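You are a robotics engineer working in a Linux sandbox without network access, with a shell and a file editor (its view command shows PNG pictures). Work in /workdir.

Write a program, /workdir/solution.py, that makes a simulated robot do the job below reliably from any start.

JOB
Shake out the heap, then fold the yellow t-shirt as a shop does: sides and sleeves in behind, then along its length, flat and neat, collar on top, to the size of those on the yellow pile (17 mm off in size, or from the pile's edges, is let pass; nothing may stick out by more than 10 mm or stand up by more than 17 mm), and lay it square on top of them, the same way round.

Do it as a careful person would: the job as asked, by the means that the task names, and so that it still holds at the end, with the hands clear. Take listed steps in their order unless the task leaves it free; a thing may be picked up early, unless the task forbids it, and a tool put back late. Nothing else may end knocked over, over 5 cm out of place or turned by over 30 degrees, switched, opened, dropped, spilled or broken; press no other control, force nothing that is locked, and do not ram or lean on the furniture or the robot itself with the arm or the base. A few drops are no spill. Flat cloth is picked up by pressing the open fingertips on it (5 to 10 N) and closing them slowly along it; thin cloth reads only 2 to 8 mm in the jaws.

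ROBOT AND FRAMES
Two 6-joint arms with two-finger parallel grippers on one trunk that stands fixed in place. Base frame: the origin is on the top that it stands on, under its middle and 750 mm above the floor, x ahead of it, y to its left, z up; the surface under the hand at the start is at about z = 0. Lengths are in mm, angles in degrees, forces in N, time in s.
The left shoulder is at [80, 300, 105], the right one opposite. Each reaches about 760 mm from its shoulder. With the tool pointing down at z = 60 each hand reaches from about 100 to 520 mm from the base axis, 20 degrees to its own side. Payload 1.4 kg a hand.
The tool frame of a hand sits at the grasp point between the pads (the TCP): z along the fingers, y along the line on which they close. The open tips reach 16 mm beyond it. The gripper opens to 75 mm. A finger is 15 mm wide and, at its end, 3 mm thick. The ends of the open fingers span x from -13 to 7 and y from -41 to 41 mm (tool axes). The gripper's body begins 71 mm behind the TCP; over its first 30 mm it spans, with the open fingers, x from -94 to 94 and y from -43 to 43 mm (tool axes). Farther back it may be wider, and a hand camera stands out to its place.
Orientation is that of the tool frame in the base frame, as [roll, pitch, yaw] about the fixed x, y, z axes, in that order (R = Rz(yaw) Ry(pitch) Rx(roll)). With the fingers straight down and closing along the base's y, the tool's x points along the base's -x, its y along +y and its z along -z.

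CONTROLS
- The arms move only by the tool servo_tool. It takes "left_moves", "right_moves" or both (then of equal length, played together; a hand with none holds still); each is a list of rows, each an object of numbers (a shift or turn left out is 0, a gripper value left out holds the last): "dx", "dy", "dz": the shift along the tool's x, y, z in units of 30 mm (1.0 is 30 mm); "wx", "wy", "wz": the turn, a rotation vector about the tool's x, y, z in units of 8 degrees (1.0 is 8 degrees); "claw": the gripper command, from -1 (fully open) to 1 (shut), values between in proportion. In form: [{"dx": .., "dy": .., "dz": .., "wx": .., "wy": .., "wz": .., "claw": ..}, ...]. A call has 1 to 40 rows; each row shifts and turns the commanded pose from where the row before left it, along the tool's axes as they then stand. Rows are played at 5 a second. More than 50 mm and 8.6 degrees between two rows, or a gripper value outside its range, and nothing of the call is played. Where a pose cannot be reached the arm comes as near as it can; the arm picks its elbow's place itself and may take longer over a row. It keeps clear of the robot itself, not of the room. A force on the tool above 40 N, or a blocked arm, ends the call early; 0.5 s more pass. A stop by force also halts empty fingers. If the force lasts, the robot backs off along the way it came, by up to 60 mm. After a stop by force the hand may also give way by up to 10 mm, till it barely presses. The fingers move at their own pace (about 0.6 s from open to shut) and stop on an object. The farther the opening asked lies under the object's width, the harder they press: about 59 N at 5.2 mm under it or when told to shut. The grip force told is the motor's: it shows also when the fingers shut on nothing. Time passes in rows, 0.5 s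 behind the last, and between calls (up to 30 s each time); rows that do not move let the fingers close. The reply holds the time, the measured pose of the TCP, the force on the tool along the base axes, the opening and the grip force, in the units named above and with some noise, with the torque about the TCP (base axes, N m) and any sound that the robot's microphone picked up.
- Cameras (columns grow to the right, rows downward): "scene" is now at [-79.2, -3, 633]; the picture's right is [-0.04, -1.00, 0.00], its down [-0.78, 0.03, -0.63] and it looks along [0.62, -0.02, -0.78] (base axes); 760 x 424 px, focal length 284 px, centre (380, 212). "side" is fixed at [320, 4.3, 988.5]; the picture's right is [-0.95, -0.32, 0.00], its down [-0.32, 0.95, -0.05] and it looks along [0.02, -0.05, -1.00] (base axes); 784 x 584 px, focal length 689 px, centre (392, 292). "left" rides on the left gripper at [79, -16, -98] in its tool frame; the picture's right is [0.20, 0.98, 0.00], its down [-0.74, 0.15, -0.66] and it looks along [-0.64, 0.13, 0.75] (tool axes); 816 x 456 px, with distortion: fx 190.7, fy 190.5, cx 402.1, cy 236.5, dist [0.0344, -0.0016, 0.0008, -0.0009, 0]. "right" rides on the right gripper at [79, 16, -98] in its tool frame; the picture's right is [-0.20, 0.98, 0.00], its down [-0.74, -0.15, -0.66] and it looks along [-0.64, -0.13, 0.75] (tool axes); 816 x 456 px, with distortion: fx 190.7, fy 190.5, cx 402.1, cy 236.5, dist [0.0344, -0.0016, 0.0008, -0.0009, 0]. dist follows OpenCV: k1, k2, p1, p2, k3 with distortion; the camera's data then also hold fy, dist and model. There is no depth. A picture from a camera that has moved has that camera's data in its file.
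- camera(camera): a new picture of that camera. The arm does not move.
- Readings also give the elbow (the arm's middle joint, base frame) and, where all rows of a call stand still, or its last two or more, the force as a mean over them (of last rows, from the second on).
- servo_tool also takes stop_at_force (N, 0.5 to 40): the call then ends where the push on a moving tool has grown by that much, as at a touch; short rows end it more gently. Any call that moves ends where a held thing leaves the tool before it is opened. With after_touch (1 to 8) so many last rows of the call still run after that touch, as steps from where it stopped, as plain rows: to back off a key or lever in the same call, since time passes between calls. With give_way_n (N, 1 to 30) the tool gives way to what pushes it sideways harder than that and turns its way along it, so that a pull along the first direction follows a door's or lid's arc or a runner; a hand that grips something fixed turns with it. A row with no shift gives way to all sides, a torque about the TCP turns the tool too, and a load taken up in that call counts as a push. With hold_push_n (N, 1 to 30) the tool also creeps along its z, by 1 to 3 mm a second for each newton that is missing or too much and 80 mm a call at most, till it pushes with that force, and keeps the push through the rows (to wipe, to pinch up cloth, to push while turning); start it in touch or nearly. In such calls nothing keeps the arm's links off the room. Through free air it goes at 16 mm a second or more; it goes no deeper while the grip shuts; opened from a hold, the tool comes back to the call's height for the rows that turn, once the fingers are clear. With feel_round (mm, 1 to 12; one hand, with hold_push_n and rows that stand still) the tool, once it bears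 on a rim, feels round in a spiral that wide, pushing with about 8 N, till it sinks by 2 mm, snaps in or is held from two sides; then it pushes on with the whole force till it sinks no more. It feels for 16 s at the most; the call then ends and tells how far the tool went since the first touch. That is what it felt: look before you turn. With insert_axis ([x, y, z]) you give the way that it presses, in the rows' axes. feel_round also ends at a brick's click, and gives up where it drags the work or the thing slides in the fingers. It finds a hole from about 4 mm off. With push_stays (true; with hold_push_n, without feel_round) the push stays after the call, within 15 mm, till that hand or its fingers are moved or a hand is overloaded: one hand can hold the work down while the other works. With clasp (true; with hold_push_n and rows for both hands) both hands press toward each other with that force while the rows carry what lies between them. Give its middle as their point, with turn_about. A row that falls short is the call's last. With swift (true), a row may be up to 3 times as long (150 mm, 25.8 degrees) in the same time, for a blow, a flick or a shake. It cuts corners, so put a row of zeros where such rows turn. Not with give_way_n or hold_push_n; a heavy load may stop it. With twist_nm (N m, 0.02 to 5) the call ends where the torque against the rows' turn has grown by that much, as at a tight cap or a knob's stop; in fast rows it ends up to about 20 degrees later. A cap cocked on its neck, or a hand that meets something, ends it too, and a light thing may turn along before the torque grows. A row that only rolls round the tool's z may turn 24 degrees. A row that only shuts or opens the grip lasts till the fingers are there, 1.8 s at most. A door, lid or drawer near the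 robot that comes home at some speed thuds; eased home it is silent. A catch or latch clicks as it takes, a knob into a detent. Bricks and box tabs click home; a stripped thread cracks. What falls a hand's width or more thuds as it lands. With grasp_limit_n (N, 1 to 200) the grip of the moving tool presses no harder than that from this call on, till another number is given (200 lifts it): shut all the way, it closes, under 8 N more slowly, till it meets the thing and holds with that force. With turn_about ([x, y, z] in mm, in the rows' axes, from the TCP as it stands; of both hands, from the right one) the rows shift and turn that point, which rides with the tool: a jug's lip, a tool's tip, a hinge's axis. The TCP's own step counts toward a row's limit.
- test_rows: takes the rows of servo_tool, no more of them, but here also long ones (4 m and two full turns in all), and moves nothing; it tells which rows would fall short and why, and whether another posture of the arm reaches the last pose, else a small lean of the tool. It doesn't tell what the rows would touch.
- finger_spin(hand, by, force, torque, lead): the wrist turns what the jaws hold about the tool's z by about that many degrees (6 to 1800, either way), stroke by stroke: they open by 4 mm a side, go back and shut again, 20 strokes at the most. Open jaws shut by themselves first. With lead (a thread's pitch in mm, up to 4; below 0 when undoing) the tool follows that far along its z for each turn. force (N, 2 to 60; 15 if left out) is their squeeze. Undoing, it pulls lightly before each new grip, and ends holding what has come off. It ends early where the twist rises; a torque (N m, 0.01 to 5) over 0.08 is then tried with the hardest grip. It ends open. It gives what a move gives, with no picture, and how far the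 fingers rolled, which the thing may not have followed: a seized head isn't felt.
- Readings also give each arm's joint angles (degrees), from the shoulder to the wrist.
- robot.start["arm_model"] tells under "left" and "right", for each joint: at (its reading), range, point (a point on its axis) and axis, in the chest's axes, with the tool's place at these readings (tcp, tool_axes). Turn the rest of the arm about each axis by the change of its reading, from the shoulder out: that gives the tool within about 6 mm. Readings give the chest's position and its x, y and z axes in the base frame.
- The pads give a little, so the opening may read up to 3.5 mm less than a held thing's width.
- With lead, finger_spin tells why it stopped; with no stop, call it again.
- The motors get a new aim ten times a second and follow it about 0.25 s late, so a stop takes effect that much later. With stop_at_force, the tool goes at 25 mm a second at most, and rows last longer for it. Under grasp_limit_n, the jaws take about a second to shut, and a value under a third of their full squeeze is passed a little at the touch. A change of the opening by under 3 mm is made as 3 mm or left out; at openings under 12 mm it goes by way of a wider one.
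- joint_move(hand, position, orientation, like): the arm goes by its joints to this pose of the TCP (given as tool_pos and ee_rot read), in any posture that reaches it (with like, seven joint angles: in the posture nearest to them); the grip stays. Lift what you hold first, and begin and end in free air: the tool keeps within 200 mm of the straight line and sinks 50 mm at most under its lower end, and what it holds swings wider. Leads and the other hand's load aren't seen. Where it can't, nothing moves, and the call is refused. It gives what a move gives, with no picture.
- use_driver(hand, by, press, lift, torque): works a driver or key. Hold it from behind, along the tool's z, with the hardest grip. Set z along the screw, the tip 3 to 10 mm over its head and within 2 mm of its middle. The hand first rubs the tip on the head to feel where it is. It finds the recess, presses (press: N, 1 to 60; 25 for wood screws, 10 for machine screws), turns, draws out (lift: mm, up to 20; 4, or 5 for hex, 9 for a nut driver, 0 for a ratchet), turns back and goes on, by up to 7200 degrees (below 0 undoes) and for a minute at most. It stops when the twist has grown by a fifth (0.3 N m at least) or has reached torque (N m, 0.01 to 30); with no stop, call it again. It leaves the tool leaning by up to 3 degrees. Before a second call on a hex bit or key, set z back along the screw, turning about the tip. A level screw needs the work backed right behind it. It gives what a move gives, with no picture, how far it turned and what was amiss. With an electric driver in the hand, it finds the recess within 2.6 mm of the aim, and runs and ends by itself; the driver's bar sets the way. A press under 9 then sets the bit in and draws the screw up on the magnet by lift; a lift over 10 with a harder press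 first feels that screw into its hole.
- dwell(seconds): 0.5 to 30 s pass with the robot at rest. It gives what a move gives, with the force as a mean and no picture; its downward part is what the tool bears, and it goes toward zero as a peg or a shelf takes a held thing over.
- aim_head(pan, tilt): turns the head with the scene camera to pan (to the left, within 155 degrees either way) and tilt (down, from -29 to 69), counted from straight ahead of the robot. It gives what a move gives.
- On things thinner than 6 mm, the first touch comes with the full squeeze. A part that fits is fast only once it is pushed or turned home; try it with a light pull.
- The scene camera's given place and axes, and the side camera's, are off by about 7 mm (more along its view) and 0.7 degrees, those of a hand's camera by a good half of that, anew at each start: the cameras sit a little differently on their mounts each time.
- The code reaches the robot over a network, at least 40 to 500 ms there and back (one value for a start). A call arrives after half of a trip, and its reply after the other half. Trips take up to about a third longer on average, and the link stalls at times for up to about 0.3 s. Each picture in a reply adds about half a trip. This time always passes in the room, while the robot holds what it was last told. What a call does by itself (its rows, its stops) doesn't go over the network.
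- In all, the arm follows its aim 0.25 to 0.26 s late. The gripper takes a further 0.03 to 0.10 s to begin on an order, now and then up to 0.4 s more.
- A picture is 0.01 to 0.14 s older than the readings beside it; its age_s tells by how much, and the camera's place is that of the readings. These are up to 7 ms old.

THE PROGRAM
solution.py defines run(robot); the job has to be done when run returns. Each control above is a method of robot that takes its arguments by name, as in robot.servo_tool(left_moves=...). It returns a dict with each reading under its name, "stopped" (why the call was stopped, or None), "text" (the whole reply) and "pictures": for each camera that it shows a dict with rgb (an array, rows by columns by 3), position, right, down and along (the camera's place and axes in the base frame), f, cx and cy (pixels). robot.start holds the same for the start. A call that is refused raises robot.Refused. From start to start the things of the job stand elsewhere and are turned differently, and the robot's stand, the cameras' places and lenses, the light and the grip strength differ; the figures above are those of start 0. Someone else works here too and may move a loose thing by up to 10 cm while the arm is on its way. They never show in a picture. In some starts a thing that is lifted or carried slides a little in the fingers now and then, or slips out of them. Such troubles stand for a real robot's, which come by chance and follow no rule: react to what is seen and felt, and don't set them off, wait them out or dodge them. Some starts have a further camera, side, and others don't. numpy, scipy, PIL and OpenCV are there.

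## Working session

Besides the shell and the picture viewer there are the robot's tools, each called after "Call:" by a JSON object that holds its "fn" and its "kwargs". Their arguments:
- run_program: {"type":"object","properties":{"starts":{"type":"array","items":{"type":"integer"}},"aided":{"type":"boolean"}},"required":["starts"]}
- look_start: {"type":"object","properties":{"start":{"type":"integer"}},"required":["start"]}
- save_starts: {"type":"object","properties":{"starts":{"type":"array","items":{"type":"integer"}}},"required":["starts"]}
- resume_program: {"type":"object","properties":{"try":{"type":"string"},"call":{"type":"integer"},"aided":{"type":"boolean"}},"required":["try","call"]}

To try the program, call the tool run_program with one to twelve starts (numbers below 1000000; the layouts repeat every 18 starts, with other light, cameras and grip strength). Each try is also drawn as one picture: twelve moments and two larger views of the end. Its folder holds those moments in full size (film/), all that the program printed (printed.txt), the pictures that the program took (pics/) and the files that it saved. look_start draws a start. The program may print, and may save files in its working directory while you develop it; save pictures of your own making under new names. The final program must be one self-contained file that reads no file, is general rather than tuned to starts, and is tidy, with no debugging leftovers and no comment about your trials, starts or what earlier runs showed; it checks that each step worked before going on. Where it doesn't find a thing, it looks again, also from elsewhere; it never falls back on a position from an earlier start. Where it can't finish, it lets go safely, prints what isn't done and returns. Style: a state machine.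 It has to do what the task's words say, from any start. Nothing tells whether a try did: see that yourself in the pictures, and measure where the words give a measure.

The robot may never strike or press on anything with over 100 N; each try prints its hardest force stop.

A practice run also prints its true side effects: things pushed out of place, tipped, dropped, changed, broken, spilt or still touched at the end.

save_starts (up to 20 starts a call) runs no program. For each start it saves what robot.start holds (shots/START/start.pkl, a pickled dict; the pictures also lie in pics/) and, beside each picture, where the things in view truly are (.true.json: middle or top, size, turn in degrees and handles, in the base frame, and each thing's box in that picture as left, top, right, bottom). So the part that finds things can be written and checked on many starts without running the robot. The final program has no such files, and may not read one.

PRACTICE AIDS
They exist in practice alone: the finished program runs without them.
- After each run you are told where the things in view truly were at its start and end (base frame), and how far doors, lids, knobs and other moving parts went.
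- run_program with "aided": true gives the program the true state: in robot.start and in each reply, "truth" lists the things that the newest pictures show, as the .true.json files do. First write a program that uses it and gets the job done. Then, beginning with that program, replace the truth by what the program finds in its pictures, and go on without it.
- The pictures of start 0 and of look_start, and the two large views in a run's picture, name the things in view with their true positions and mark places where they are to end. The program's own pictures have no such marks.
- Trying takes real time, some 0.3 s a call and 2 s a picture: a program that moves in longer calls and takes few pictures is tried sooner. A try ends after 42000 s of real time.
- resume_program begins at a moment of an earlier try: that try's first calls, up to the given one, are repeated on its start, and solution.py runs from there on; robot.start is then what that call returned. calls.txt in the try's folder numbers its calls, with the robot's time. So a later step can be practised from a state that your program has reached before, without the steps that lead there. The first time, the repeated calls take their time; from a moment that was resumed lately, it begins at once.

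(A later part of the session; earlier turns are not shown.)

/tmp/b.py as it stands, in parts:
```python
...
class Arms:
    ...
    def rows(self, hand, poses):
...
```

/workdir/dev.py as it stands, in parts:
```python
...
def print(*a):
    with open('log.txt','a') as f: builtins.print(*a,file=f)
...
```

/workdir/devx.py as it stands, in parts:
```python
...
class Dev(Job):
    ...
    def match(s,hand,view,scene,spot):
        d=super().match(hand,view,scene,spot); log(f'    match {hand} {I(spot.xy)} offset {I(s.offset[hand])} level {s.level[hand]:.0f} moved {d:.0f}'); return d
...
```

View /workdir/v/a.png

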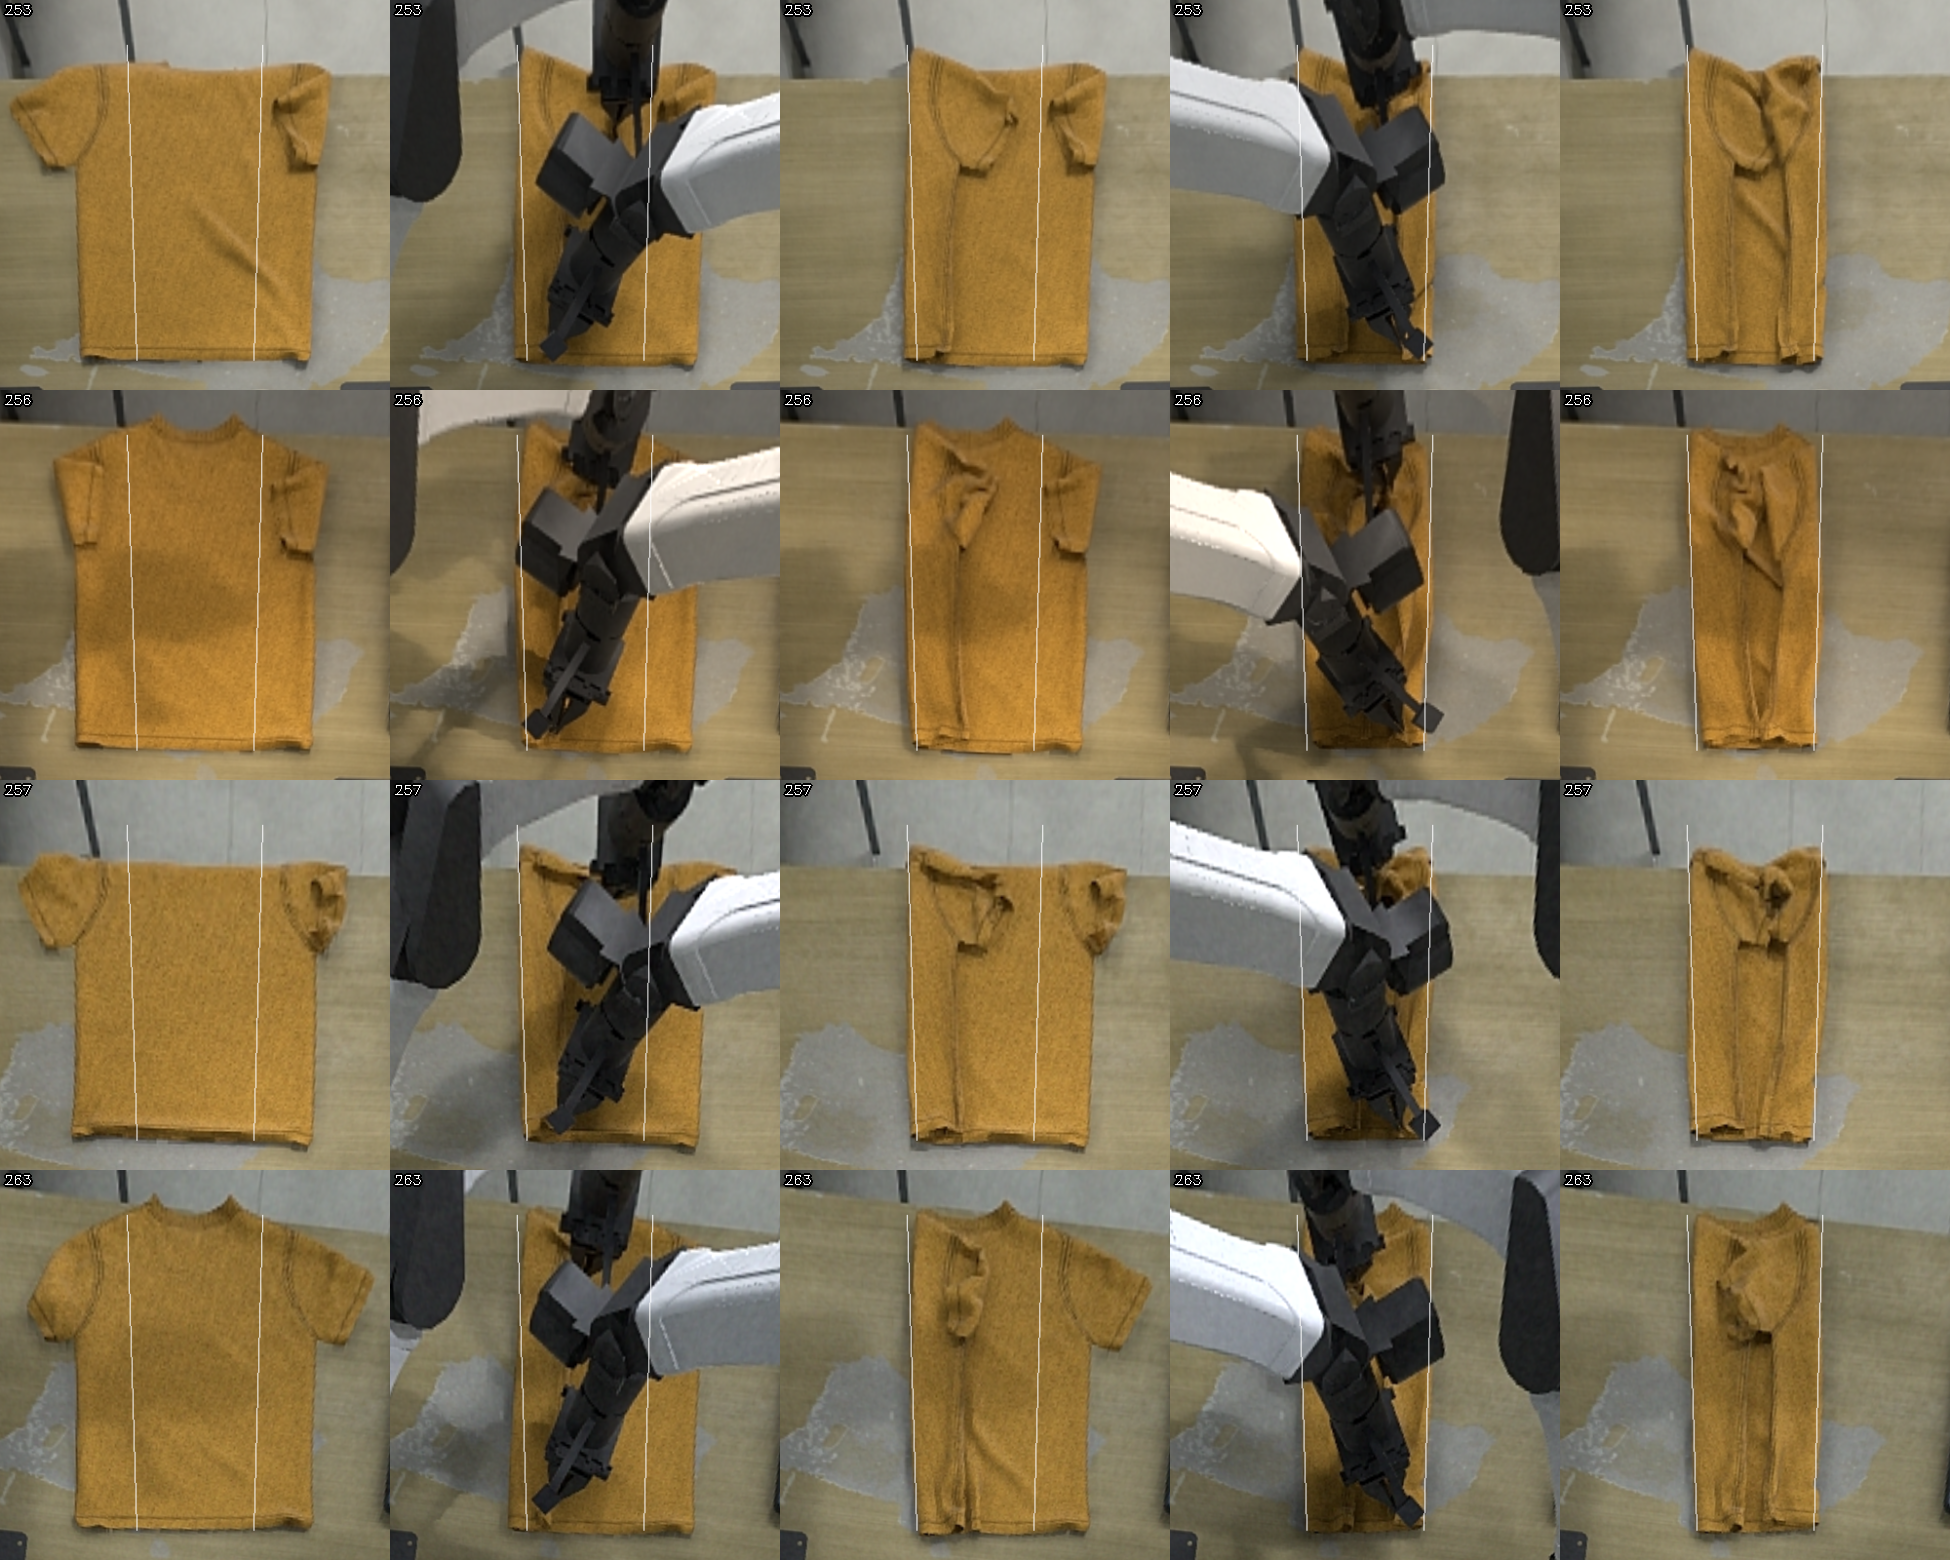

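```bash
cd /workdir && cat > /tmp/tr.py <<'E'
import sys,glob,re,numpy as np
N=['H0','H1','C0','C1','N']
def who(P,p):
    d=np.linalg.norm(P-p,axis=1); k=d.argmin(); return N[k],int(d[k])
def parse(d):
    L=open(d+'/log.txt').read().split('\n'); pos={}; out=[]; st=None; P=None; nscene=0
    for i,l in enumerate(L):
        m=re.match(r'= (\w+) t=',l)
        if m:
            st=m[1]
            if out and out[-1].get('next') in (None,'choose_regrip') : out[-1]['next']=st
        for h,q in re.findall(r'\| ([lr])\d+ (\[.*?\])',l): pos[h]=np.array(eval(q))
        m=re.search(r'camera scene +(\[\[.*?\]\]) n(\[.*?\])',l)
        if '] camera scene' in l: nscene+=1
        if m: P=np.array(eval(m[1])+[eval(m[2])])
        if l.startswith('=   hang') and P is not None:
            f=eval(l.split('mid ')[1]); out.append(dict(st=st,l=who(P,pos['l']),r=who(P,pos['r']),f=f,h=int(re.search(r'half (\d+)',l)[1]),P=P.copy(),pos=dict(pos),area=int(re.search(r'area (\d+)',l)[1]),pic=nscene,line=l))
    return out
if __name__=='__main__':
  for run in sys.argv[1:]:
    for d in sorted(glob.glob(f'runs/{run}_start*')):
        print(d[-3:])
        for e in parse(d):
            if e['st']=='stretch':
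                free=sorted([(int(z),int(y),n) for n,(x,y,z) in zip(N,e['P'])])[:3]
                print('   ',e['l'],e['r'],'h',e['h'],e['f'],'a',e['area'],[f'{n}:y{y},z{z}' for z,y,n in free],e.get('next'))
E
python /tmp/tr.py 072 | tr -d "'"
```

```text
253
    (C0, 12) (C1, 11) h 238 [0, 235, 294, 0, 14] a 71 [H0:y-137,z232, H1:y161,z242, N:y-6,z439] lay_lower_edge
    (C1, 19) (H1, 11) h 253 [20, 152, 252, 82, 2] a 45 [C0:y-58,z270, H0:y-56,z321, N:y172,z385] trade
254
    (C0, 9) (H0, 17) h 212 [-40, 166, 240, 6, -41] a 37 [H1:y-51,z314, C1:y128,z476, H0:y-201,z479] trade
    (C0, 11) (H1, 17) h 179 [36, 167, 192, 162, -15] a 45 [H0:y-75,z241, H1:y-169,z477, C0:y169,z492] trade
    (C0, 11) (H0, 13) h 199 [24, 137, 228, 138, 19] a 38 [H1:y-93,z364, C0:y193,z493, C1:y54,z496] trade
    (C0, 11) (H1, 5) h 181 [30, 160, 234, 122, -5] a 45 [H0:y-85,z238, C1:y37,z475, H1:y-177,z489] trade
    (C0, 10) (H0, 29) h 220 [18, 133, 222, 158, 42] a 37 [H1:y-67,z336, C1:y64,z470, H0:y-210,z475] trade
    (C0, 11) (H1, 20) h 181 [20, 146, 252, 114, -16] a 44 [H0:y-139,z287, H1:y-172,z480, C1:y19,z488] trade
    (C0, 11) (H0, 20) h 213 [20, 131, 210, 151, 27] a 37 [H1:y-65,z337, C1:y48,z472, H0:y-197,z476] trade
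    (C0, 12) (H1, 17) h 177 [12, 92, 306, 39, -19] a 28 [H0:y-64,z440, H1:y-174,z477, C0:y170,z497] untwist
256
    (C0, 19) (H0, 34) h 242 [26, 219, 330, 78, -44] a 75 [C1:y-91,z216, N:y149,z316, H1:y-20,z331] trade
    (C0, 20) (C1, 31) h 220 [-6, 230, 276, 5, -4] a 67 [H1:y107,z233, H0:y-182,z253, N:y12,z409] lay_lower_edge
257
    (C0, 22) (H0, 94) h 218 [36, 198, 306, 58, -44] a 68 [C1:y-41,z213, N:y165,z369, H1:y-119,z379] trade
    (C0, 21) (C1, 18) h 194 [4, 279, 288, -6, -33] a 80 [H1:y132,z194, H0:y-167,z202, N:y55,z447] lay_lower_edge
259
    (C0, 56) (H0, 30) h 241 [26, 200, 246, 111, -23] a 61 [C1:y-47,z253, H1:y-46,z316, N:y174,z388] trade
    (C0, 43) (C1, 32) h 198 [-10, 261, 276, 5, -4] a 78 [H1:y85,z195, H0:y-201,z254, N:y68,z435] lay_lower_edge
    (C0, 39) (H0, 28) h 259 [40, 187, 360, 24, 2] a 66 [C1:y-63,z242, H1:y-38,z336, N:y160,z368] trade
    (C0, 40) (C1, 23) h 194 [28, 125, 240, 145, -28] a 42 [H1:y-131,z384, N:y20,z426, C0:y184,z453] trade
    (C0, 39) (H1, 56) h 178 [32, 222, 222, 124, -100] a 65 [C1:y-63,z178, N:y128,z346, H1:y-168,z436] trade
    (C0, 36) (C1, 22) h 220 [2, 267, 246, 24, 17] a 76 [H1:y152,z222, H0:y-138,z275, N:y18,z430] lay_lower_edge
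    (H1, 37) (H0, 45) h 132 [34, 336, 204, 36, -145] a 90 [N:y-17,z105, C1:y-128,z153, C0:y146,z159] trade
    (N, 29) (H0, 28) h 220 [28, 182, 228, 30, 40] a 40 [C1:y29,z290, H1:y-18,z365, C0:y229,z450] trade
    (N, 30) (C1, 23) h 139 [12, 252, 228, 31, -27] a 60 [H0:y-96,z239, H1:y140,z246, C0:y207,z427] lay_lower_edge
262
    (C0, 71) (H0, 73) h 219 [30, 185, 234, 93, -23] a 57 [C1:y-26,z246, H1:y-68,z313, N:y183,z397] trade
    (C0, 71) (H1, 41) h 170 [22, 113, 294, 98, -59] a 34 [H0:y-204,z274, N:y87,z411, C1:y-175,z424] untwist
    (C0, 68) (H0, 45) h 240 [18, 173, 240, 129, 4] a 56 [C1:y-45,z267, H1:y-41,z283, N:y180,z390] trade
    (C0, 73) (H1, 54) h 175 [40, 269, 216, 71, -45] a 87 [C1:y95,z148, H0:y-207,z254, N:y205,z385] trade
    (C1, 62) (H1, 45) h 239 [16, 135, 336, 55, 32] a 46 [H0:y-78,z299, C0:y-56,z304, N:y173,z415] trade
    (C1, 66) (H0, 50) h 194 [-10, 270, 246, 120, 32] a 96 [C0:y142,z158, H1:y-181,z208, N:y218,z401] trade
    (C0, 41) (H0, 48) h 241 [24, 158, 336, 25, 40] a 50 [C1:y-39,z280, H1:y-44,z284, N:y186,z405] trade
    (C0, 45) (H1, 52) h 180 [32, 116, 300, 101, -56] a 39 [H0:y-177,z228, N:y98,z424, C1:y-151,z428] trade
    (C0, 43) (H0, 57) h 233 [32, 172, 348, 1, 13] a 52 [C1:y-30,z244, N:y184,z396, C0:y244,z447] trade
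263
    (C0, 41) (H0, 36) h 234 [32, 173, 282, 49, 6] a 48 [C1:y-18,z275, H1:y-37,z331, N:y195,z424] trade
    (C0, 31) (C1, 59) h 157 [40, 123, 192, 102, -14] a 28 [H1:y-44,z273, H0:y-124,z426, C1:y-161,z438] untwist
    (C0, 42) (H0, 43) h 218 [28, 151, 264, 64, -8] a 43 [C1:y-49,z287, H1:y-50,z326, N:y168,z426] trade
    (C0, 50) (C1, 52) h 178 [-2, 254, 222, 4, 2] a 61 [H0:y-127,z215, H1:y67,z249, C1:y-169,z453] trade
    (H1, 11) (C1, 42) h 221 [-6, 218, 252, 115, 92] a 71 [C0:y162,z276, N:y-62,z303, H0:y35,z337] trade
    (C0, 33) (C1, 52) h 199 [-4, 256, 264, 9, 22] a 75 [H1:y136,z221, H0:y-136,z225, N:y47,z428] lay_lower_edge
264
    (C1, 9) (H0, 17) h 142 [-40, 120, 228, 106, -2] a 35 [H1:y18,z309, N:y131,z328, C0:y175,z453] trade
    (N, 28) (H0, 19) h 200 [24, 140, 276, 43, 30] a 38 [H1:y-34,z315, C0:y235,z410, N:y192,z462] trade
    (N, 28) (C1, 8) h 140 [-22, 383, 228, 12, 87] a 94 [H1:y40,z88, H0:y-96,z183, C0:y126,z263] lay_lower_edge
    (H1, 23) (H0, 35) h 121 [18, 412, 210, 44, -91] a 103 [N:y-4,z56, C0:y116,z136, C1:y-155,z147] trade
    (N, 46) (H0, 29) h 238 [36, 170, 294, -1, 29] a 45 [C1:y20,z295, H1:y-57,z354, C0:y235,z438] trade
    (N, 59) (C1, 13) h 160 [0, 298, 198, 21, -33] a 68 [H0:y-133,z195, H1:y89,z211, C0:y170,z433] trade
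    (H1, 60) (C1, 12) h 222 [-6, 160, 222, 161, 72] a 50 [C0:y178,z287, H0:y80,z339, N:y-64,z355] trade
    (H0, 35) (C1, 12) h 181 [-40, 257, 192, 102, 135] a 81 [C0:y17,z113, H1:y160,z284, N:y-108,z308] trade
    (H0, 47) (N, 90) h 241 [-32, 160, 360, -9, -27] a 48 [H1:y94,z329, C1:y17,z359, C0:y-157,z402] trade
    (H1, 47) (N, 87) h 183 [-14, 238, 342, 36, 55] a 84 [C1:y-112,z219, H0:y176,z298, C0:y-155,z368] trade
265
    (H1, 28) (C1, 24) h 223 [-36, 208, 222, 139, 108] a 58 [C0:y65,z225, H0:y37,z330, N:y-96,z411] trade
    (C0, 37) (C1, 24) h 221 [-2, 264, 282, 3, -11] a 79 [H1:y132,z201, H0:y-162,z210, C0:y207,z454] lay_lower_edge
266
    (C0, 17) (H0, 56) h 219 [38, 144, 312, 82, 10] a 53 [C1:y-168,z289, H1:y-14,z299, N:y63,z345] trade
    (H1, 17) (H0, 52) h 137 [-4, 223, 294, 60, 13] a 69 [N:y55,z241, C1:y-144,z275, C0:y163,z328] trade
    (H1, 15) (C1, 36) h 202 [-6, 139, 258, 127, 60] a 43 [C0:y158,z324, H0:y33,z346, N:y-85,z367] trade
    (C0, 4) (C1, 35) h 203 [-8, 263, 324, 11, 34] a 85 [H0:y-165,z228, H1:y143,z230, N:y-13,z440] lay_lower_edge
    (H1, 46) (H0, 28) h 118 [-30, 311, 252, 54, 107] a 87 [N:y-11,z109, C0:y131,z168, C1:y-148,z183] trade
    (H1, 47) (C1, 41) h 222 [-20, 215, 228, 98, 39] a 63 [C0:y61,z194, N:y-161,z323, H0:y41,z376] trade
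    (C0, 51) (C1, 44) h 180 [24, 205, 258, 11, 7] a 51 [H0:y-26,z262, H1:y178,z399, N:y-1,z404] trade
    (C0, 53) (H0, 63) h 172 [8, 251, 204, 28, -2] a 63 [C1:y-59,z213, N:y149,z311, H0:y-184,z434] trade
268
    (H1, 52) (C1, 23) h 193 [-16, 258, 234, 75, 98] a 79 [C0:y128,z170, N:y-99,z286, H1:y180,z445] trade
    (C0, 22) (C1, 24) h 200 [4, 221, 252, 10, 37] a 59 [H0:y-83,z267, H1:y190,z291, N:y25,z404] lay_lower_edge
269
    (N, 19) (H1, 21) h 235 [38, 161, 294, 41, 37] a 48 [H0:y-66,z305, C0:y16,z317, C1:y198,z463] trade
    (N, 23) (C0, 36) h 142 [-8, 332, 270, 10, 41] a 85 [H0:y128,z156, H1:y-155,z185, C1:y133,z452] lay_lower_edge
```

```bash
cd /workdir && cat > /tmp/tr2.py <<'E'
exec(open('/tmp/tr.py').read().split("if __name__")[0])
import collections
def cls(e):
    a,b=sorted([e['l'][0],e['r'][0]])
    if a[0]==b[0]: return a[0]*2 if a!=b else 'same'
    if b=='N': return a[0]+'N'
    return 'diag' if a[1]==b[1] else 'side'
T=collections.defaultdict(collections.Counter); rows=[]
for run in sys.argv[1:]:
    for d in sorted(glob.glob(f'runs/{run}_start*')):
        E=parse(d)
        for i,e in enumerate(E):
            if e['st']=='stretch':
                nx=[x for x in E[i+1:i+4] if x['st'] in('stretch','take_hem')]
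                if not nx: continue
                n=nx[0]; res=cls(n)+('*' if n.get('next') in('lay_lower_edge','spread','turn_over') else '')
                hold=''
                if e.get('next')=='trade':
                    t=E[i+1]; h='l' if t['pos']['l'][2]>t['pos']['r'][2] else 'r'; hold=e[h][0][0]
                    free=sorted([(int(z),n_) for n_,(x,y,z) in zip(N,t['P']) if n_ not in(e['l'][0],e['r'][0])])[:2]
                    free0=sorted([(int(z),n_) for n_,(x,y,z) in zip(N,e['P']) if n_ not in(e['l'][0],e['r'][0])])[:2]
                    rows.append((cls(e),hold,res,d[-3:],h,e[h],e['r' if h=='l' else 'l'],'h',e['h'],e['f'],'a',e['area'],free0,free))
                T[cls(e),e.get('next'),hold][res]+=1
for k in sorted(T,key=str): print(k,dict(T[k]))
for r in sorted(rows): print(*r)
E
python /tmp/tr2.py 067 069 072 | tr -d "'" | sed 's/, /,/g'
```

```text
(CC,lay_lower_edge,) {HH*: 35,diag: 1,HH: 1}
(CC,trade,C) {diag: 3,side: 3}
(CC,untwist,) {diag: 2}
(CN,lay_lower_edge,) {diag: 1,HN: 1,HH*: 2,HH: 1}
(CN,trade,C) {diag: 2}
(CN,untwist,) {HN: 1}
(HH,trade,H) {HN: 3,diag: 2}
(HN,lay_lower_edge,) {side*: 1}
(HN,trade,H) {diag: 7,side: 8,HH: 1}
(HN,trade,N) {HN: 19,CN*: 5,CN: 4,CC: 1,diag: 2}
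(HN,untwist,) {HN: 5,diag: 1}
(diag,park_tray,) {diag: 1}
(diag,trade,C) {CC*: 27,CC: 6,side: 14}
(diag,trade,H) {side: 5,diag: 1,HN: 2,HH: 1}
(diag,untwist,) {side: 1,diag: 2}
(side,trade,C) {diag: 7,CC: 2,CC*: 2}
(side,trade,H) {HN: 4,diag: 4}
(side,untwist,) {diag: 4,side: 1,HN: 3}
CC C diag 220 r (C0,28) (C1,19) h 201 [40,168,312,-6,-13] a 49 [(330,H1),(455,H0)] [(267,H1),(382,N)]
CC C diag 263 r (C1,52) (C0,50) h 178 [-2,254,222,4,2] a 61 [(215,H0),(249,H1)] [(156,H1),(239,H0)]
CC C diag 266 l (C0,51) (C1,44) h 180 [24,205,258,11,7] a 51 [(262,H0),(399,H1)] [(223,H0),(355,N)]
CC C side 225 l (C0,19) (C1,24) h 232 [-40,169,240,12,-64] a 36 [(409,H1),(438,N)] [(299,H1),(335,N)]
CC C side 245 l (C1,22) (C0,47) h 180 [-4,171,204,39,-65] a 39 [(310,H1),(323,H0)] [(257,H1),(270,H0)]
CC C side 259 l (C0,40) (C1,23) h 194 [28,125,240,145,-28] a 42 [(384,H1),(426,N)] [(316,H1),(375,N)]
CN C diag 223 r (C1,18) (N,93) h 159 [-24,265,192,26,53] a 67 [(169,H1),(234,H0)] [(112,H1),(262,H0)]
CN C diag 264 r (C1,13) (N,59) h 160 [0,298,198,21,-33] a 68 [(195,H0),(211,H1)] [(147,H1),(217,H0)]
HH H HN 223 r (H0,18) (H1,37) h 133 [40,251,198,118,-36] a 58 [(208,C1),(249,N)] [(198,N),(231,C1)]
HH H HN 259 r (H0,45) (H1,37) h 132 [34,336,204,36,-145] a 90 [(105,N),(153,C1)] [(103,C0),(120,N)]
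HH H HN 264 r (H0,35) (H1,23) h 121 [18,412,210,44,-91] a 103 [(56,N),(136,C0)] [(65,N),(87,C0)]
HH H diag 266 l (H1,17) (H0,52) h 137 [-4,223,294,60,13] a 69 [(241,N),(275,C1)] [(212,C1),(258,N)]
HH H diag 266 l (H1,46) (H0,28) h 118 [-30,311,252,54,107] a 87 [(109,N),(168,C0)] [(120,N),(125,C1)]
HN H HH 223 r (H0,17) (N,39) h 202 [-10,141,270,99,69] a 46 [(315,C0),(420,C1)] [(267,C0),(319,C1)]
HN H diag 216 r (H0,35) (N,46) h 202 [-14,204,336,42,26] a 72 [(224,C0),(285,H1)] [(163,C0),(286,C1)]
HN H diag 222 r (H0,7) (N,34) h 198 [32,148,240,11,8] a 31 [(313,C0),(374,C1)] [(224,C0),(304,C1)]
HN H diag 230 l (H0,26) (N,29) h 198 [40,96,96,172,-154] a 26 [(289,C0),(387,C1)] [(216,C0),(302,C1)]
HN H diag 233 r (H1,112) (N,52) h 219 [-14,87,306,75,-38] a 23 [(379,C1),(420,H0)] [(289,C1),(344,H0)]
HN H diag 237 r (H1,89) (N,20) h 180 [-20,155,282,99,13] a 52 [(272,C1),(345,H0)] [(214,C1),(300,C0)]
HN H diag 241 l (H1,42) (N,59) h 178 [30,200,210,113,-34] a 60 [(224,C1),(334,H0)] [(173,C1),(360,H0)]
HN H diag 244 r (H0,51) (N,22) h 198 [40,200,186,82,-40] a 41 [(283,C0),(372,C1)] [(185,C0),(289,C1)]
HN H side 222 l (H0,15) (N,33) h 200 [4,210,312,52,-2] a 74 [(213,C0),(285,H1)] [(161,C0),(279,C1)]
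HN H side 225 r (H1,19) (N,26) h 220 [-2,163,276,123,18] a 55 [(349,H0),(352,C1)] [(258,C0),(304,C1)]
HN H side 226 l (H0,70) (N,42) h 241 [-38,177,234,39,-54] a 45 [(298,C0),(346,C1)] [(186,C0),(210,C1)]
HN H side 226 r (H0,61) (N,7) h 203 [-16,101,252,122,-30] a 28 [(331,C1),(446,H1)] [(267,C1),(361,H1)]
HN H side 226 r (H0,90) (N,10) h 182 [-16,141,252,97,-3] a 41 [(299,C1),(356,C0)] [(239,C1),(300,C0)]
HN H side 226 r (H0,96) (N,15) h 199 [-22,152,240,134,-4] a 47 [(287,C1),(344,C0)] [(219,C1),(294,C0)]
HN H side 246 r (H0,17) (N,39) h 201 [40,176,234,68,30] a 43 [(297,C1),(327,H1)] [(215,C1),(319,C0)]
HN H side 248 r (H1,16) (N,11) h 199 [-16,120,270,99,-20] a 36 [(336,C1),(358,C0)] [(277,C1),(294,C0)]
HN N CC 245 l (N,28) (H0,70) h 194 [40,175,246,19,11] a 42 [(270,C0),(426,H1)] [(269,C0),(388,H1)]
HN N CN 223 l (N,91) (H0,16) h 221 [38,188,312,1,9] a 54 [(307,C1),(315,H1)] [(230,H1),(235,C1)]
HN N CN 229 l (N,25) (H1,7) h 200 [40,183,234,15,7] a 43 [(284,C1),(334,C0)] [(280,C1),(352,C0)]
HN N CN 229 l (N,66) (H0,79) h 198 [28,204,216,48,-4] a 56 [(257,C1),(360,C0)] [(236,C1),(352,H1)]
HN N CN 264 l (N,46) (H0,29) h 238 [36,170,294,-1,29] a 45 [(295,C1),(354,H1)] [(247,H1),(249,C1)]
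HN N CN* 220 r (N,78) (H0,16) h 203 [-20,156,222,108,-32] a 41 [(305,C1),(401,C0)] [(263,C1),(363,H1)]
HN N CN* 237 l (N,20) (H0,43) h 198 [40,166,234,10,31] a 37 [(322,C1),(367,C0)] [(309,C1),(385,C0)]
HN N CN* 259 l (N,29) (H0,28) h 220 [28,182,228,30,40] a 40 [(290,C1),(365,H1)] [(275,C1),(290,H1)]
HN N CN* 264 l (N,28) (H0,19) h 200 [24,140,276,43,30] a 38 [(315,H1),(410,C0)] [(252,H1),(379,C1)]
HN N CN* 269 l (N,19) (H1,21) h 235 [38,161,294,41,37] a 48 [(305,H0),(317,C0)] [(217,H0),(271,C0)]
HN N HN 220 r (N,46) (H1,27) h 181 [-30,213,204,96,11] a 57 [(261,H0),(313,C1)] [(217,H0),(346,C1)]
HN N HN 222 l (N,32) (H1,7) h 223 [32,175,240,88,40] a 51 [(288,H0),(297,C0)] [(207,H0),(281,C0)]
HN N HN 222 r (N,48) (H1,30) h 252 [-20,188,228,153,-27] a 61 [(275,H0),(333,C1)] [(174,H0),(253,C0)]
HN N HN 223 l (N,44) (H0,94) h 182 [22,184,282,45,0] a 54 [(361,C0),(362,H1)] [(298,H1),(393,C0)]
HN N HN 223 l (N,44) (H1,21) h 222 [24,150,264,104,0] a 46 [(286,H0),(372,C0)] [(207,H0),(355,C0)]
HN N HN 224 l (N,33) (H0,64) h 234 [-40,203,246,42,-12] a 59 [(312,C0),(345,H1)] [(262,H1),(323,C0)]
HN N HN 226 l (N,7) (H0,38) h 193 [22,97,318,51,4] a 30 [(362,C1),(366,H1)] [(305,H1),(363,C1)]
HN N HN 226 l (N,9) (H0,98) h 201 [24,59,252,68,-12] a 16 [(384,H1),(480,C1)] [(306,H1),(382,C1)]
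HN N HN 226 l (N,9) (H1,74) h 158 [18,149,138,168,-57] a 34 [(306,H0),(324,C1)] [(240,H0),(355,C1)]
HN N HN 230 r (N,28) (H1,15) h 202 [-8,141,306,59,-24] a 43 [(320,H0),(339,C0)] [(235,H0),(324,C0)]
HN N HN 233 l (N,36) (H1,45) h 218 [12,171,282,99,6] a 58 [(259,H0),(323,C0)] [(172,H0),(255,C0)]
HN N HN 233 l (N,43) (H1,25) h 220 [10,172,282,99,-1] a 59 [(285,H0),(330,C0)] [(212,H0),(241,C0)]
HN N HN 233 l (N,45) (H0,31) h 201 [40,143,174,192,59] a 39 [(273,H1),(364,C1)] [(213,H1),(287,C0)]
HN N HN 233 l (N,48) (H0,43) h 213 [36,134,330,34,-21] a 47 [(264,H1),(369,C1)] [(183,H1),(293,C0)]
HN N HN 233 l (N,51) (H1,76) h 220 [26,107,282,93,15] a 33 [(358,H0),(399,C1)] [(268,C0),(269,H0)]
HN N HN 241 r (N,44) (H0,31) h 242 [-16,132,318,77,-46] a 44 [(366,C1),(389,H1)] [(217,H1),(290,C1)]
HN N HN 244 l (N,22) (H1,46) h 221 [28,201,216,127,34] a 59 [(276,H0),(293,C0)] [(180,H0),(266,C0)]
HN N HN 246 l (N,28) (H1,38) h 179 [14,185,228,137,-23] a 56 [(275,C1),(311,H0)] [(259,H0),(301,C1)]
HN N HN 264 r (N,90) (H0,47) h 241 [-32,160,360,-9,-27] a 48 [(329,H1),(359,C1)] [(240,H1),(251,C1)]
HN N diag 245 l (N,121) (H1,41) h 160 [22,195,210,0,49] a 40 [(275,C0),(340,H0)] [(297,C0),(382,H0)]
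HN N diag 246 l (N,55) (H0,20) h 222 [36,154,288,-1,29] a 39 [(275,C1),(327,H1)] [(234,C1),(248,H1)]
diag C CC 220 l (C1,15) (H1,49) h 112 [40,237,282,40,-130] a 58 [(110,C0),(282,N)] [(88,C0),(320,N)]
diag C CC 222 l (C0,16) (H0,6) h 258 [18,205,288,75,-39] a 66 [(225,C1),(318,N)] [(116,C1),(237,H1)]
diag C CC 259 l (C0,39) (H0,28) h 259 [40,187,360,24,2] a 66 [(242,C1),(336,H1)] [(126,C1),(209,H1)]
diag C CC 263 l (C0,41) (H0,36) h 234 [32,173,282,49,6] a 48 [(275,C1),(331,H1)] [(226,C1),(250,H1)]
diag C CC 263 l (C0,42) (H0,43) h 218 [28,151,264,64,-8] a 43 [(287,C1),(326,H1)] [(217,C1),(251,H1)]
diag C CC 266 r (C1,41) (H1,47) h 222 [-20,215,228,98,39] a 63 [(194,C0),(323,N)] [(123,C0),(264,H0)]
diag C CC* 216 l (C0,33) (H0,35) h 239 [30,193,324,58,-23] a 63 [(255,C1),(341,H1)] [(154,C1),(233,H1)]
diag C CC* 216 r (C1,16) (H1,29) h 202 [-12,214,216,88,32] a 61 [(216,C0),(323,N)] [(140,C0),(280,H0)]
diag C CC* 217 l (C0,18) (H0,16) h 240 [22,212,258,83,-43] a 66 [(233,C1),(348,H1)] [(146,C1),(256,H1)]
diag C CC* 220 l (C0,22) (H0,35) h 221 [34,175,294,31,-10] a 54 [(267,C1),(312,H1)] [(212,C1),(245,H1)]
diag C CC* 223 r (C1,17) (H1,57) h 201 [-18,189,204,87,93] a 49 [(226,C0),(345,N)] [(137,C0),(265,H0)]
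diag C CC* 224 l (C0,29) (H0,26) h 242 [24,221,330,79,-70] a 80 [(223,C1),(308,N)] [(128,C1),(229,H1)]
diag C CC* 224 l (C0,61) (H0,46) h 201 [6,184,228,107,-39] a 56 [(257,C1),(348,N)] [(187,C1),(330,H1)]
diag C CC* 230 r (C0,31) (H0,26) h 242 [-16,195,252,96,49] a 60 [(241,C1),(331,N)] [(154,C1),(263,H1)]
diag C CC* 230 r (C0,68) (H0,10) h 242 [-20,172,342,71,18] a 60 [(286,C1),(320,H1)] [(181,C1),(218,H1)]
diag C CC* 233 l (C1,11) (H1,110) h 221 [24,237,270,77,-72] a 69 [(211,C0),(300,N)] [(110,C0),(276,H0)]
diag C CC* 234 l (C0,73) (H0,44) h 222 [40,196,330,38,-29] a 60 [(258,C1),(332,H1)] [(183,C1),(232,H1)]
diag C CC* 234 l (C0,76) (H0,40) h 220 [26,126,306,25,55] a 35 [(330,H1),(389,C1)] [(226,C1),(265,H1)]
diag C CC* 237 l (C1,13) (H1,89) h 202 [36,274,234,73,-119] a 84 [(145,C0),(349,N)] [(108,C0),(285,H0)]
diag C CC* 239 l (C0,37) (H0,18) h 222 [8,241,228,78,-27] a 73 [(208,C1),(292,N)] [(126,C1),(250,H1)]
diag C CC* 242 l (C0,42) (H0,23) h 242 [20,225,270,104,-68] a 75 [(231,C1),(319,N)] [(133,C1),(219,H1)]
diag C CC* 244 l (C0,16) (H0,48) h 239 [20,235,246,99,-59] a 75 [(199,C1),(320,N)] [(114,C1),(243,H1)]
diag C CC* 245 r (C0,38) (H0,11) h 240 [-16,230,288,119,52] a 79 [(221,C1),(301,N)] [(132,C1),(272,H1)]
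diag C CC* 246 l (C0,89) (H0,21) h 202 [20,189,240,88,-16] a 50 [(258,C1),(360,H1)] [(191,C1),(276,H1)]
diag C CC* 248 l (C0,9) (H0,42) h 238 [32,175,348,33,-9] a 58 [(241,C1),(351,H1)] [(166,C1),(275,H1)]
diag C CC* 251 l (C0,10) (H0,41) h 240 [26,183,252,75,-3] a 49 [(264,C1),(358,H1)] [(209,C1),(284,H1)]
diag C CC* 256 l (C0,19) (H0,34) h 242 [26,219,330,78,-44] a 75 [(216,C1),(316,N)] [(119,C1),(233,H1)]
diag C CC* 257 l (C0,22) (H0,94) h 218 [36,198,306,58,-44] a 68 [(213,C1),(369,N)] [(146,C1),(306,H1)]
diag C CC* 259 l (C0,56) (H0,30) h 241 [26,200,246,111,-23] a 61 [(253,C1),(316,H1)] [(170,C1),(213,H1)]
diag C CC* 263 r (C1,42) (H1,11) h 221 [-6,218,252,115,92] a 71 [(276,C0),(303,N)] [(213,C0),(245,H0)]
diag C CC* 265 r (C1,24) (H1,28) h 223 [-36,208,222,139,108] a 58 [(225,C0),(330,H0)] [(139,C0),(241,H0)]
diag C CC* 266 r (C1,36) (H1,15) h 202 [-6,139,258,127,60] a 43 [(324,C0),(346,H0)] [(251,C0),(268,H0)]
diag C CC* 268 r (C1,23) (H1,52) h 193 [-16,258,234,75,98] a 79 [(170,C0),(286,N)] [(115,C0),(306,N)]
diag C side 224 l (C0,59) (H0,20) h 241 [34,195,342,19,-17] a 65 [(239,C1),(320,H1)] [(161,C1),(216,H1)]
diag C side 225 l (C0,27) (H0,31) h 220 [-30,147,288,3,-58] a 39 [(323,H1),(426,C1)] [(270,H1),(336,C1)]
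diag C side 234 l (C1,168) (H1,35) h 199 [8,216,228,123,51] a 68 [(269,C0),(320,H0)] [(213,C0),(233,H0)]
diag C side 239 r (C0,47) (H0,16) h 243 [-18,160,282,98,-38] a 53 [(277,C1),(278,H1)] [(185,C1),(189,H1)]
diag C side 239 r (C1,38) (H1,33) h 240 [-16,145,258,109,-14] a 44 [(288,C0),(306,H0)] [(187,C0),(216,H0)]
diag C side 254 l (C0,9) (H0,17) h 212 [-40,166,240,6,-41] a 37 [(314,H1),(476,C1)] [(246,H1),(477,C1)]
diag C side 254 l (C0,10) (H0,29) h 220 [18,133,222,158,42] a 37 [(336,H1),(470,C1)] [(254,H1),(404,C1)]
diag C side 254 l (C0,11) (H0,13) h 199 [24,137,228,138,19] a 38 [(364,H1),(496,C1)] [(293,H1),(434,C1)]
diag C side 254 l (C0,11) (H0,20) h 213 [20,131,210,151,27] a 37 [(337,H1),(472,C1)] [(257,H1),(397,C1)]
diag C side 262 l (C0,41) (H0,48) h 241 [24,158,336,25,40] a 50 [(280,C1),(284,H1)] [(176,C1),(189,H1)]
diag C side 262 l (C0,68) (H0,45) h 240 [18,173,240,129,4] a 56 [(267,C1),(283,H1)] [(179,C1),(200,H1)]
diag C side 262 l (C0,71) (H0,73) h 219 [30,185,234,93,-23] a 57 [(246,C1),(313,H1)] [(204,C1),(229,H1)]
diag C side 262 l (C1,62) (H1,45) h 239 [16,135,336,55,32] a 46 [(299,H0),(304,C0)] [(186,C0),(194,H0)]
diag C side 264 r (C1,12) (H1,60) h 222 [-6,160,222,161,72] a 50 [(287,C0),(339,H0)] [(224,C0),(244,H0)]
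diag H HH 266 r (H0,56) (C0,17) h 219 [38,144,312,82,10] a 53 [(289,C1),(299,H1)] [(257,N),(258,H1)]
diag H HN 245 r (H0,45) (C0,26) h 182 [40,240,216,72,-39] a 60 [(193,C1),(412,N)] [(146,C1),(368,N)]
diag H HN 246 r (H1,44) (C1,35) h 220 [10,234,222,82,-42] a 71 [(215,C0),(307,N)] [(235,N),(237,C0)]
diag H diag 222 l (H0,16) (C0,41) h 242 [-18,158,252,104,-15] a 48 [(275,C1),(309,H1)] [(250,C1),(291,H1)]
diag H side 222 l (H0,15) (C0,108) h 121 [-22,197,108,40,-40] a 23 [(276,C1),(371,H1)] [(229,C1),(318,H1)]
diag H side 222 l (H1,28) (C1,80) h 253 [-24,187,330,23,-28] a 61 [(278,C0),(314,H0)] [(206,C0),(268,H0)]
diag H side 225 r (H0,22) (C0,28) h 223 [40,156,240,24,-27] a 40 [(282,C1),(396,H1)] [(236,C1),(342,H1)]
diag H side 245 r (H0,33) (C0,40) h 202 [-8,142,192,167,17] a 37 [(327,C1),(334,H1)] [(258,C1),(345,H1)]
diag H side 245 r (H1,42) (C1,31) h 238 [34,132,270,17,31] a 37 [(315,C0),(325,H0)] [(203,C0),(227,H0)]
side C CC 225 l (C0,18) (H1,19) h 179 [40,295,240,89,-139] a 102 [(116,C1),(287,H0)] [(105,C1),(230,H0)]
side C CC 245 l (C1,13) (H0,34) h 161 [28,276,204,28,-23] a 79 [(160,C0),(304,H1)] [(178,C0),(251,H1)]
side C CC* 226 r (C1,37) (H0,63) h 200 [-28,270,234,81,89] a 84 [(148,C0),(279,N)] [(75,C0),(307,N)]
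side C CC* 259 l (C0,39) (H1,56) h 178 [32,222,222,124,-100] a 65 [(178,C1),(346,N)] [(128,C1),(339,H0)]
side C diag 225 l (C0,32) (H1,14) h 161 [36,186,192,129,-136] a 55 [(289,H0),(294,C1)] [(232,H0),(246,C1)]
side C diag 225 l (C1,19) (H0,14) h 178 [-22,292,204,106,71] a 91 [(127,C0),(312,H1)] [(127,C0),(240,H1)]
side C diag 246 l (C1,35) (H0,18) h 178 [40,288,210,77,-103] a 92 [(94,C0),(286,H1)] [(96,C0),(232,H1)]
side C diag 254 l (C0,11) (H1,5) h 181 [30,160,234,122,-5] a 45 [(238,H0),(475,C1)] [(175,H0),(415,C1)]
side C diag 254 l (C0,11) (H1,17) h 179 [36,167,192,162,-15] a 45 [(241,H0),(516,C1)] [(187,H0),(453,C1)]
side C diag 254 l (C0,11) (H1,20) h 181 [20,146,252,114,-16] a 44 [(287,H0),(488,C1)] [(228,H0),(408,C1)]
side C diag 262 l (C0,45) (H1,52) h 180 [32,116,300,101,-56] a 39 [(228,H0),(424,N)] [(196,H0),(379,C1)]
side H HN 222 l (H1,26) (C0,29) h 178 [16,291,222,90,-60] a 94 [(104,C1),(216,H0)] [(61,C1),(256,N)]
side H HN 226 r (H0,99) (C1,13) h 210 [-20,146,222,143,4] a 43 [(280,N),(374,H1)] [(172,C0),(210,N)]
side H HN 264 l (H0,35) (C1,12) h 181 [-40,257,192,102,135] a 81 [(113,C0),(284,H1)] [(113,C0),(228,N)]
side H HN 264 r (H0,17) (C1,9) h 142 [-40,120,228,106,-2] a 35 [(309,H1),(328,N)] [(276,N),(291,H1)]
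side H diag 234 r (H0,43) (C1,168) h 152 [-22,230,270,66,66] a 70 [(175,C0),(250,H1)] [(127,C0),(253,N)]
side H diag 239 l (H1,31) (C0,44) h 189 [18,262,270,90,-27] a 93 [(148,C1),(240,H0)] [(89,C1),(269,H0)]
side H diag 262 r (H0,50) (C1,66) h 194 [-10,270,246,120,32] a 96 [(158,C0),(208,H1)] [(99,C0),(246,H1)]
side H diag 262 r (H1,54) (C0,73) h 175 [40,269,216,71,-45] a 87 [(148,C1),(254,H0)] [(90,C1),(287,H0)]
```

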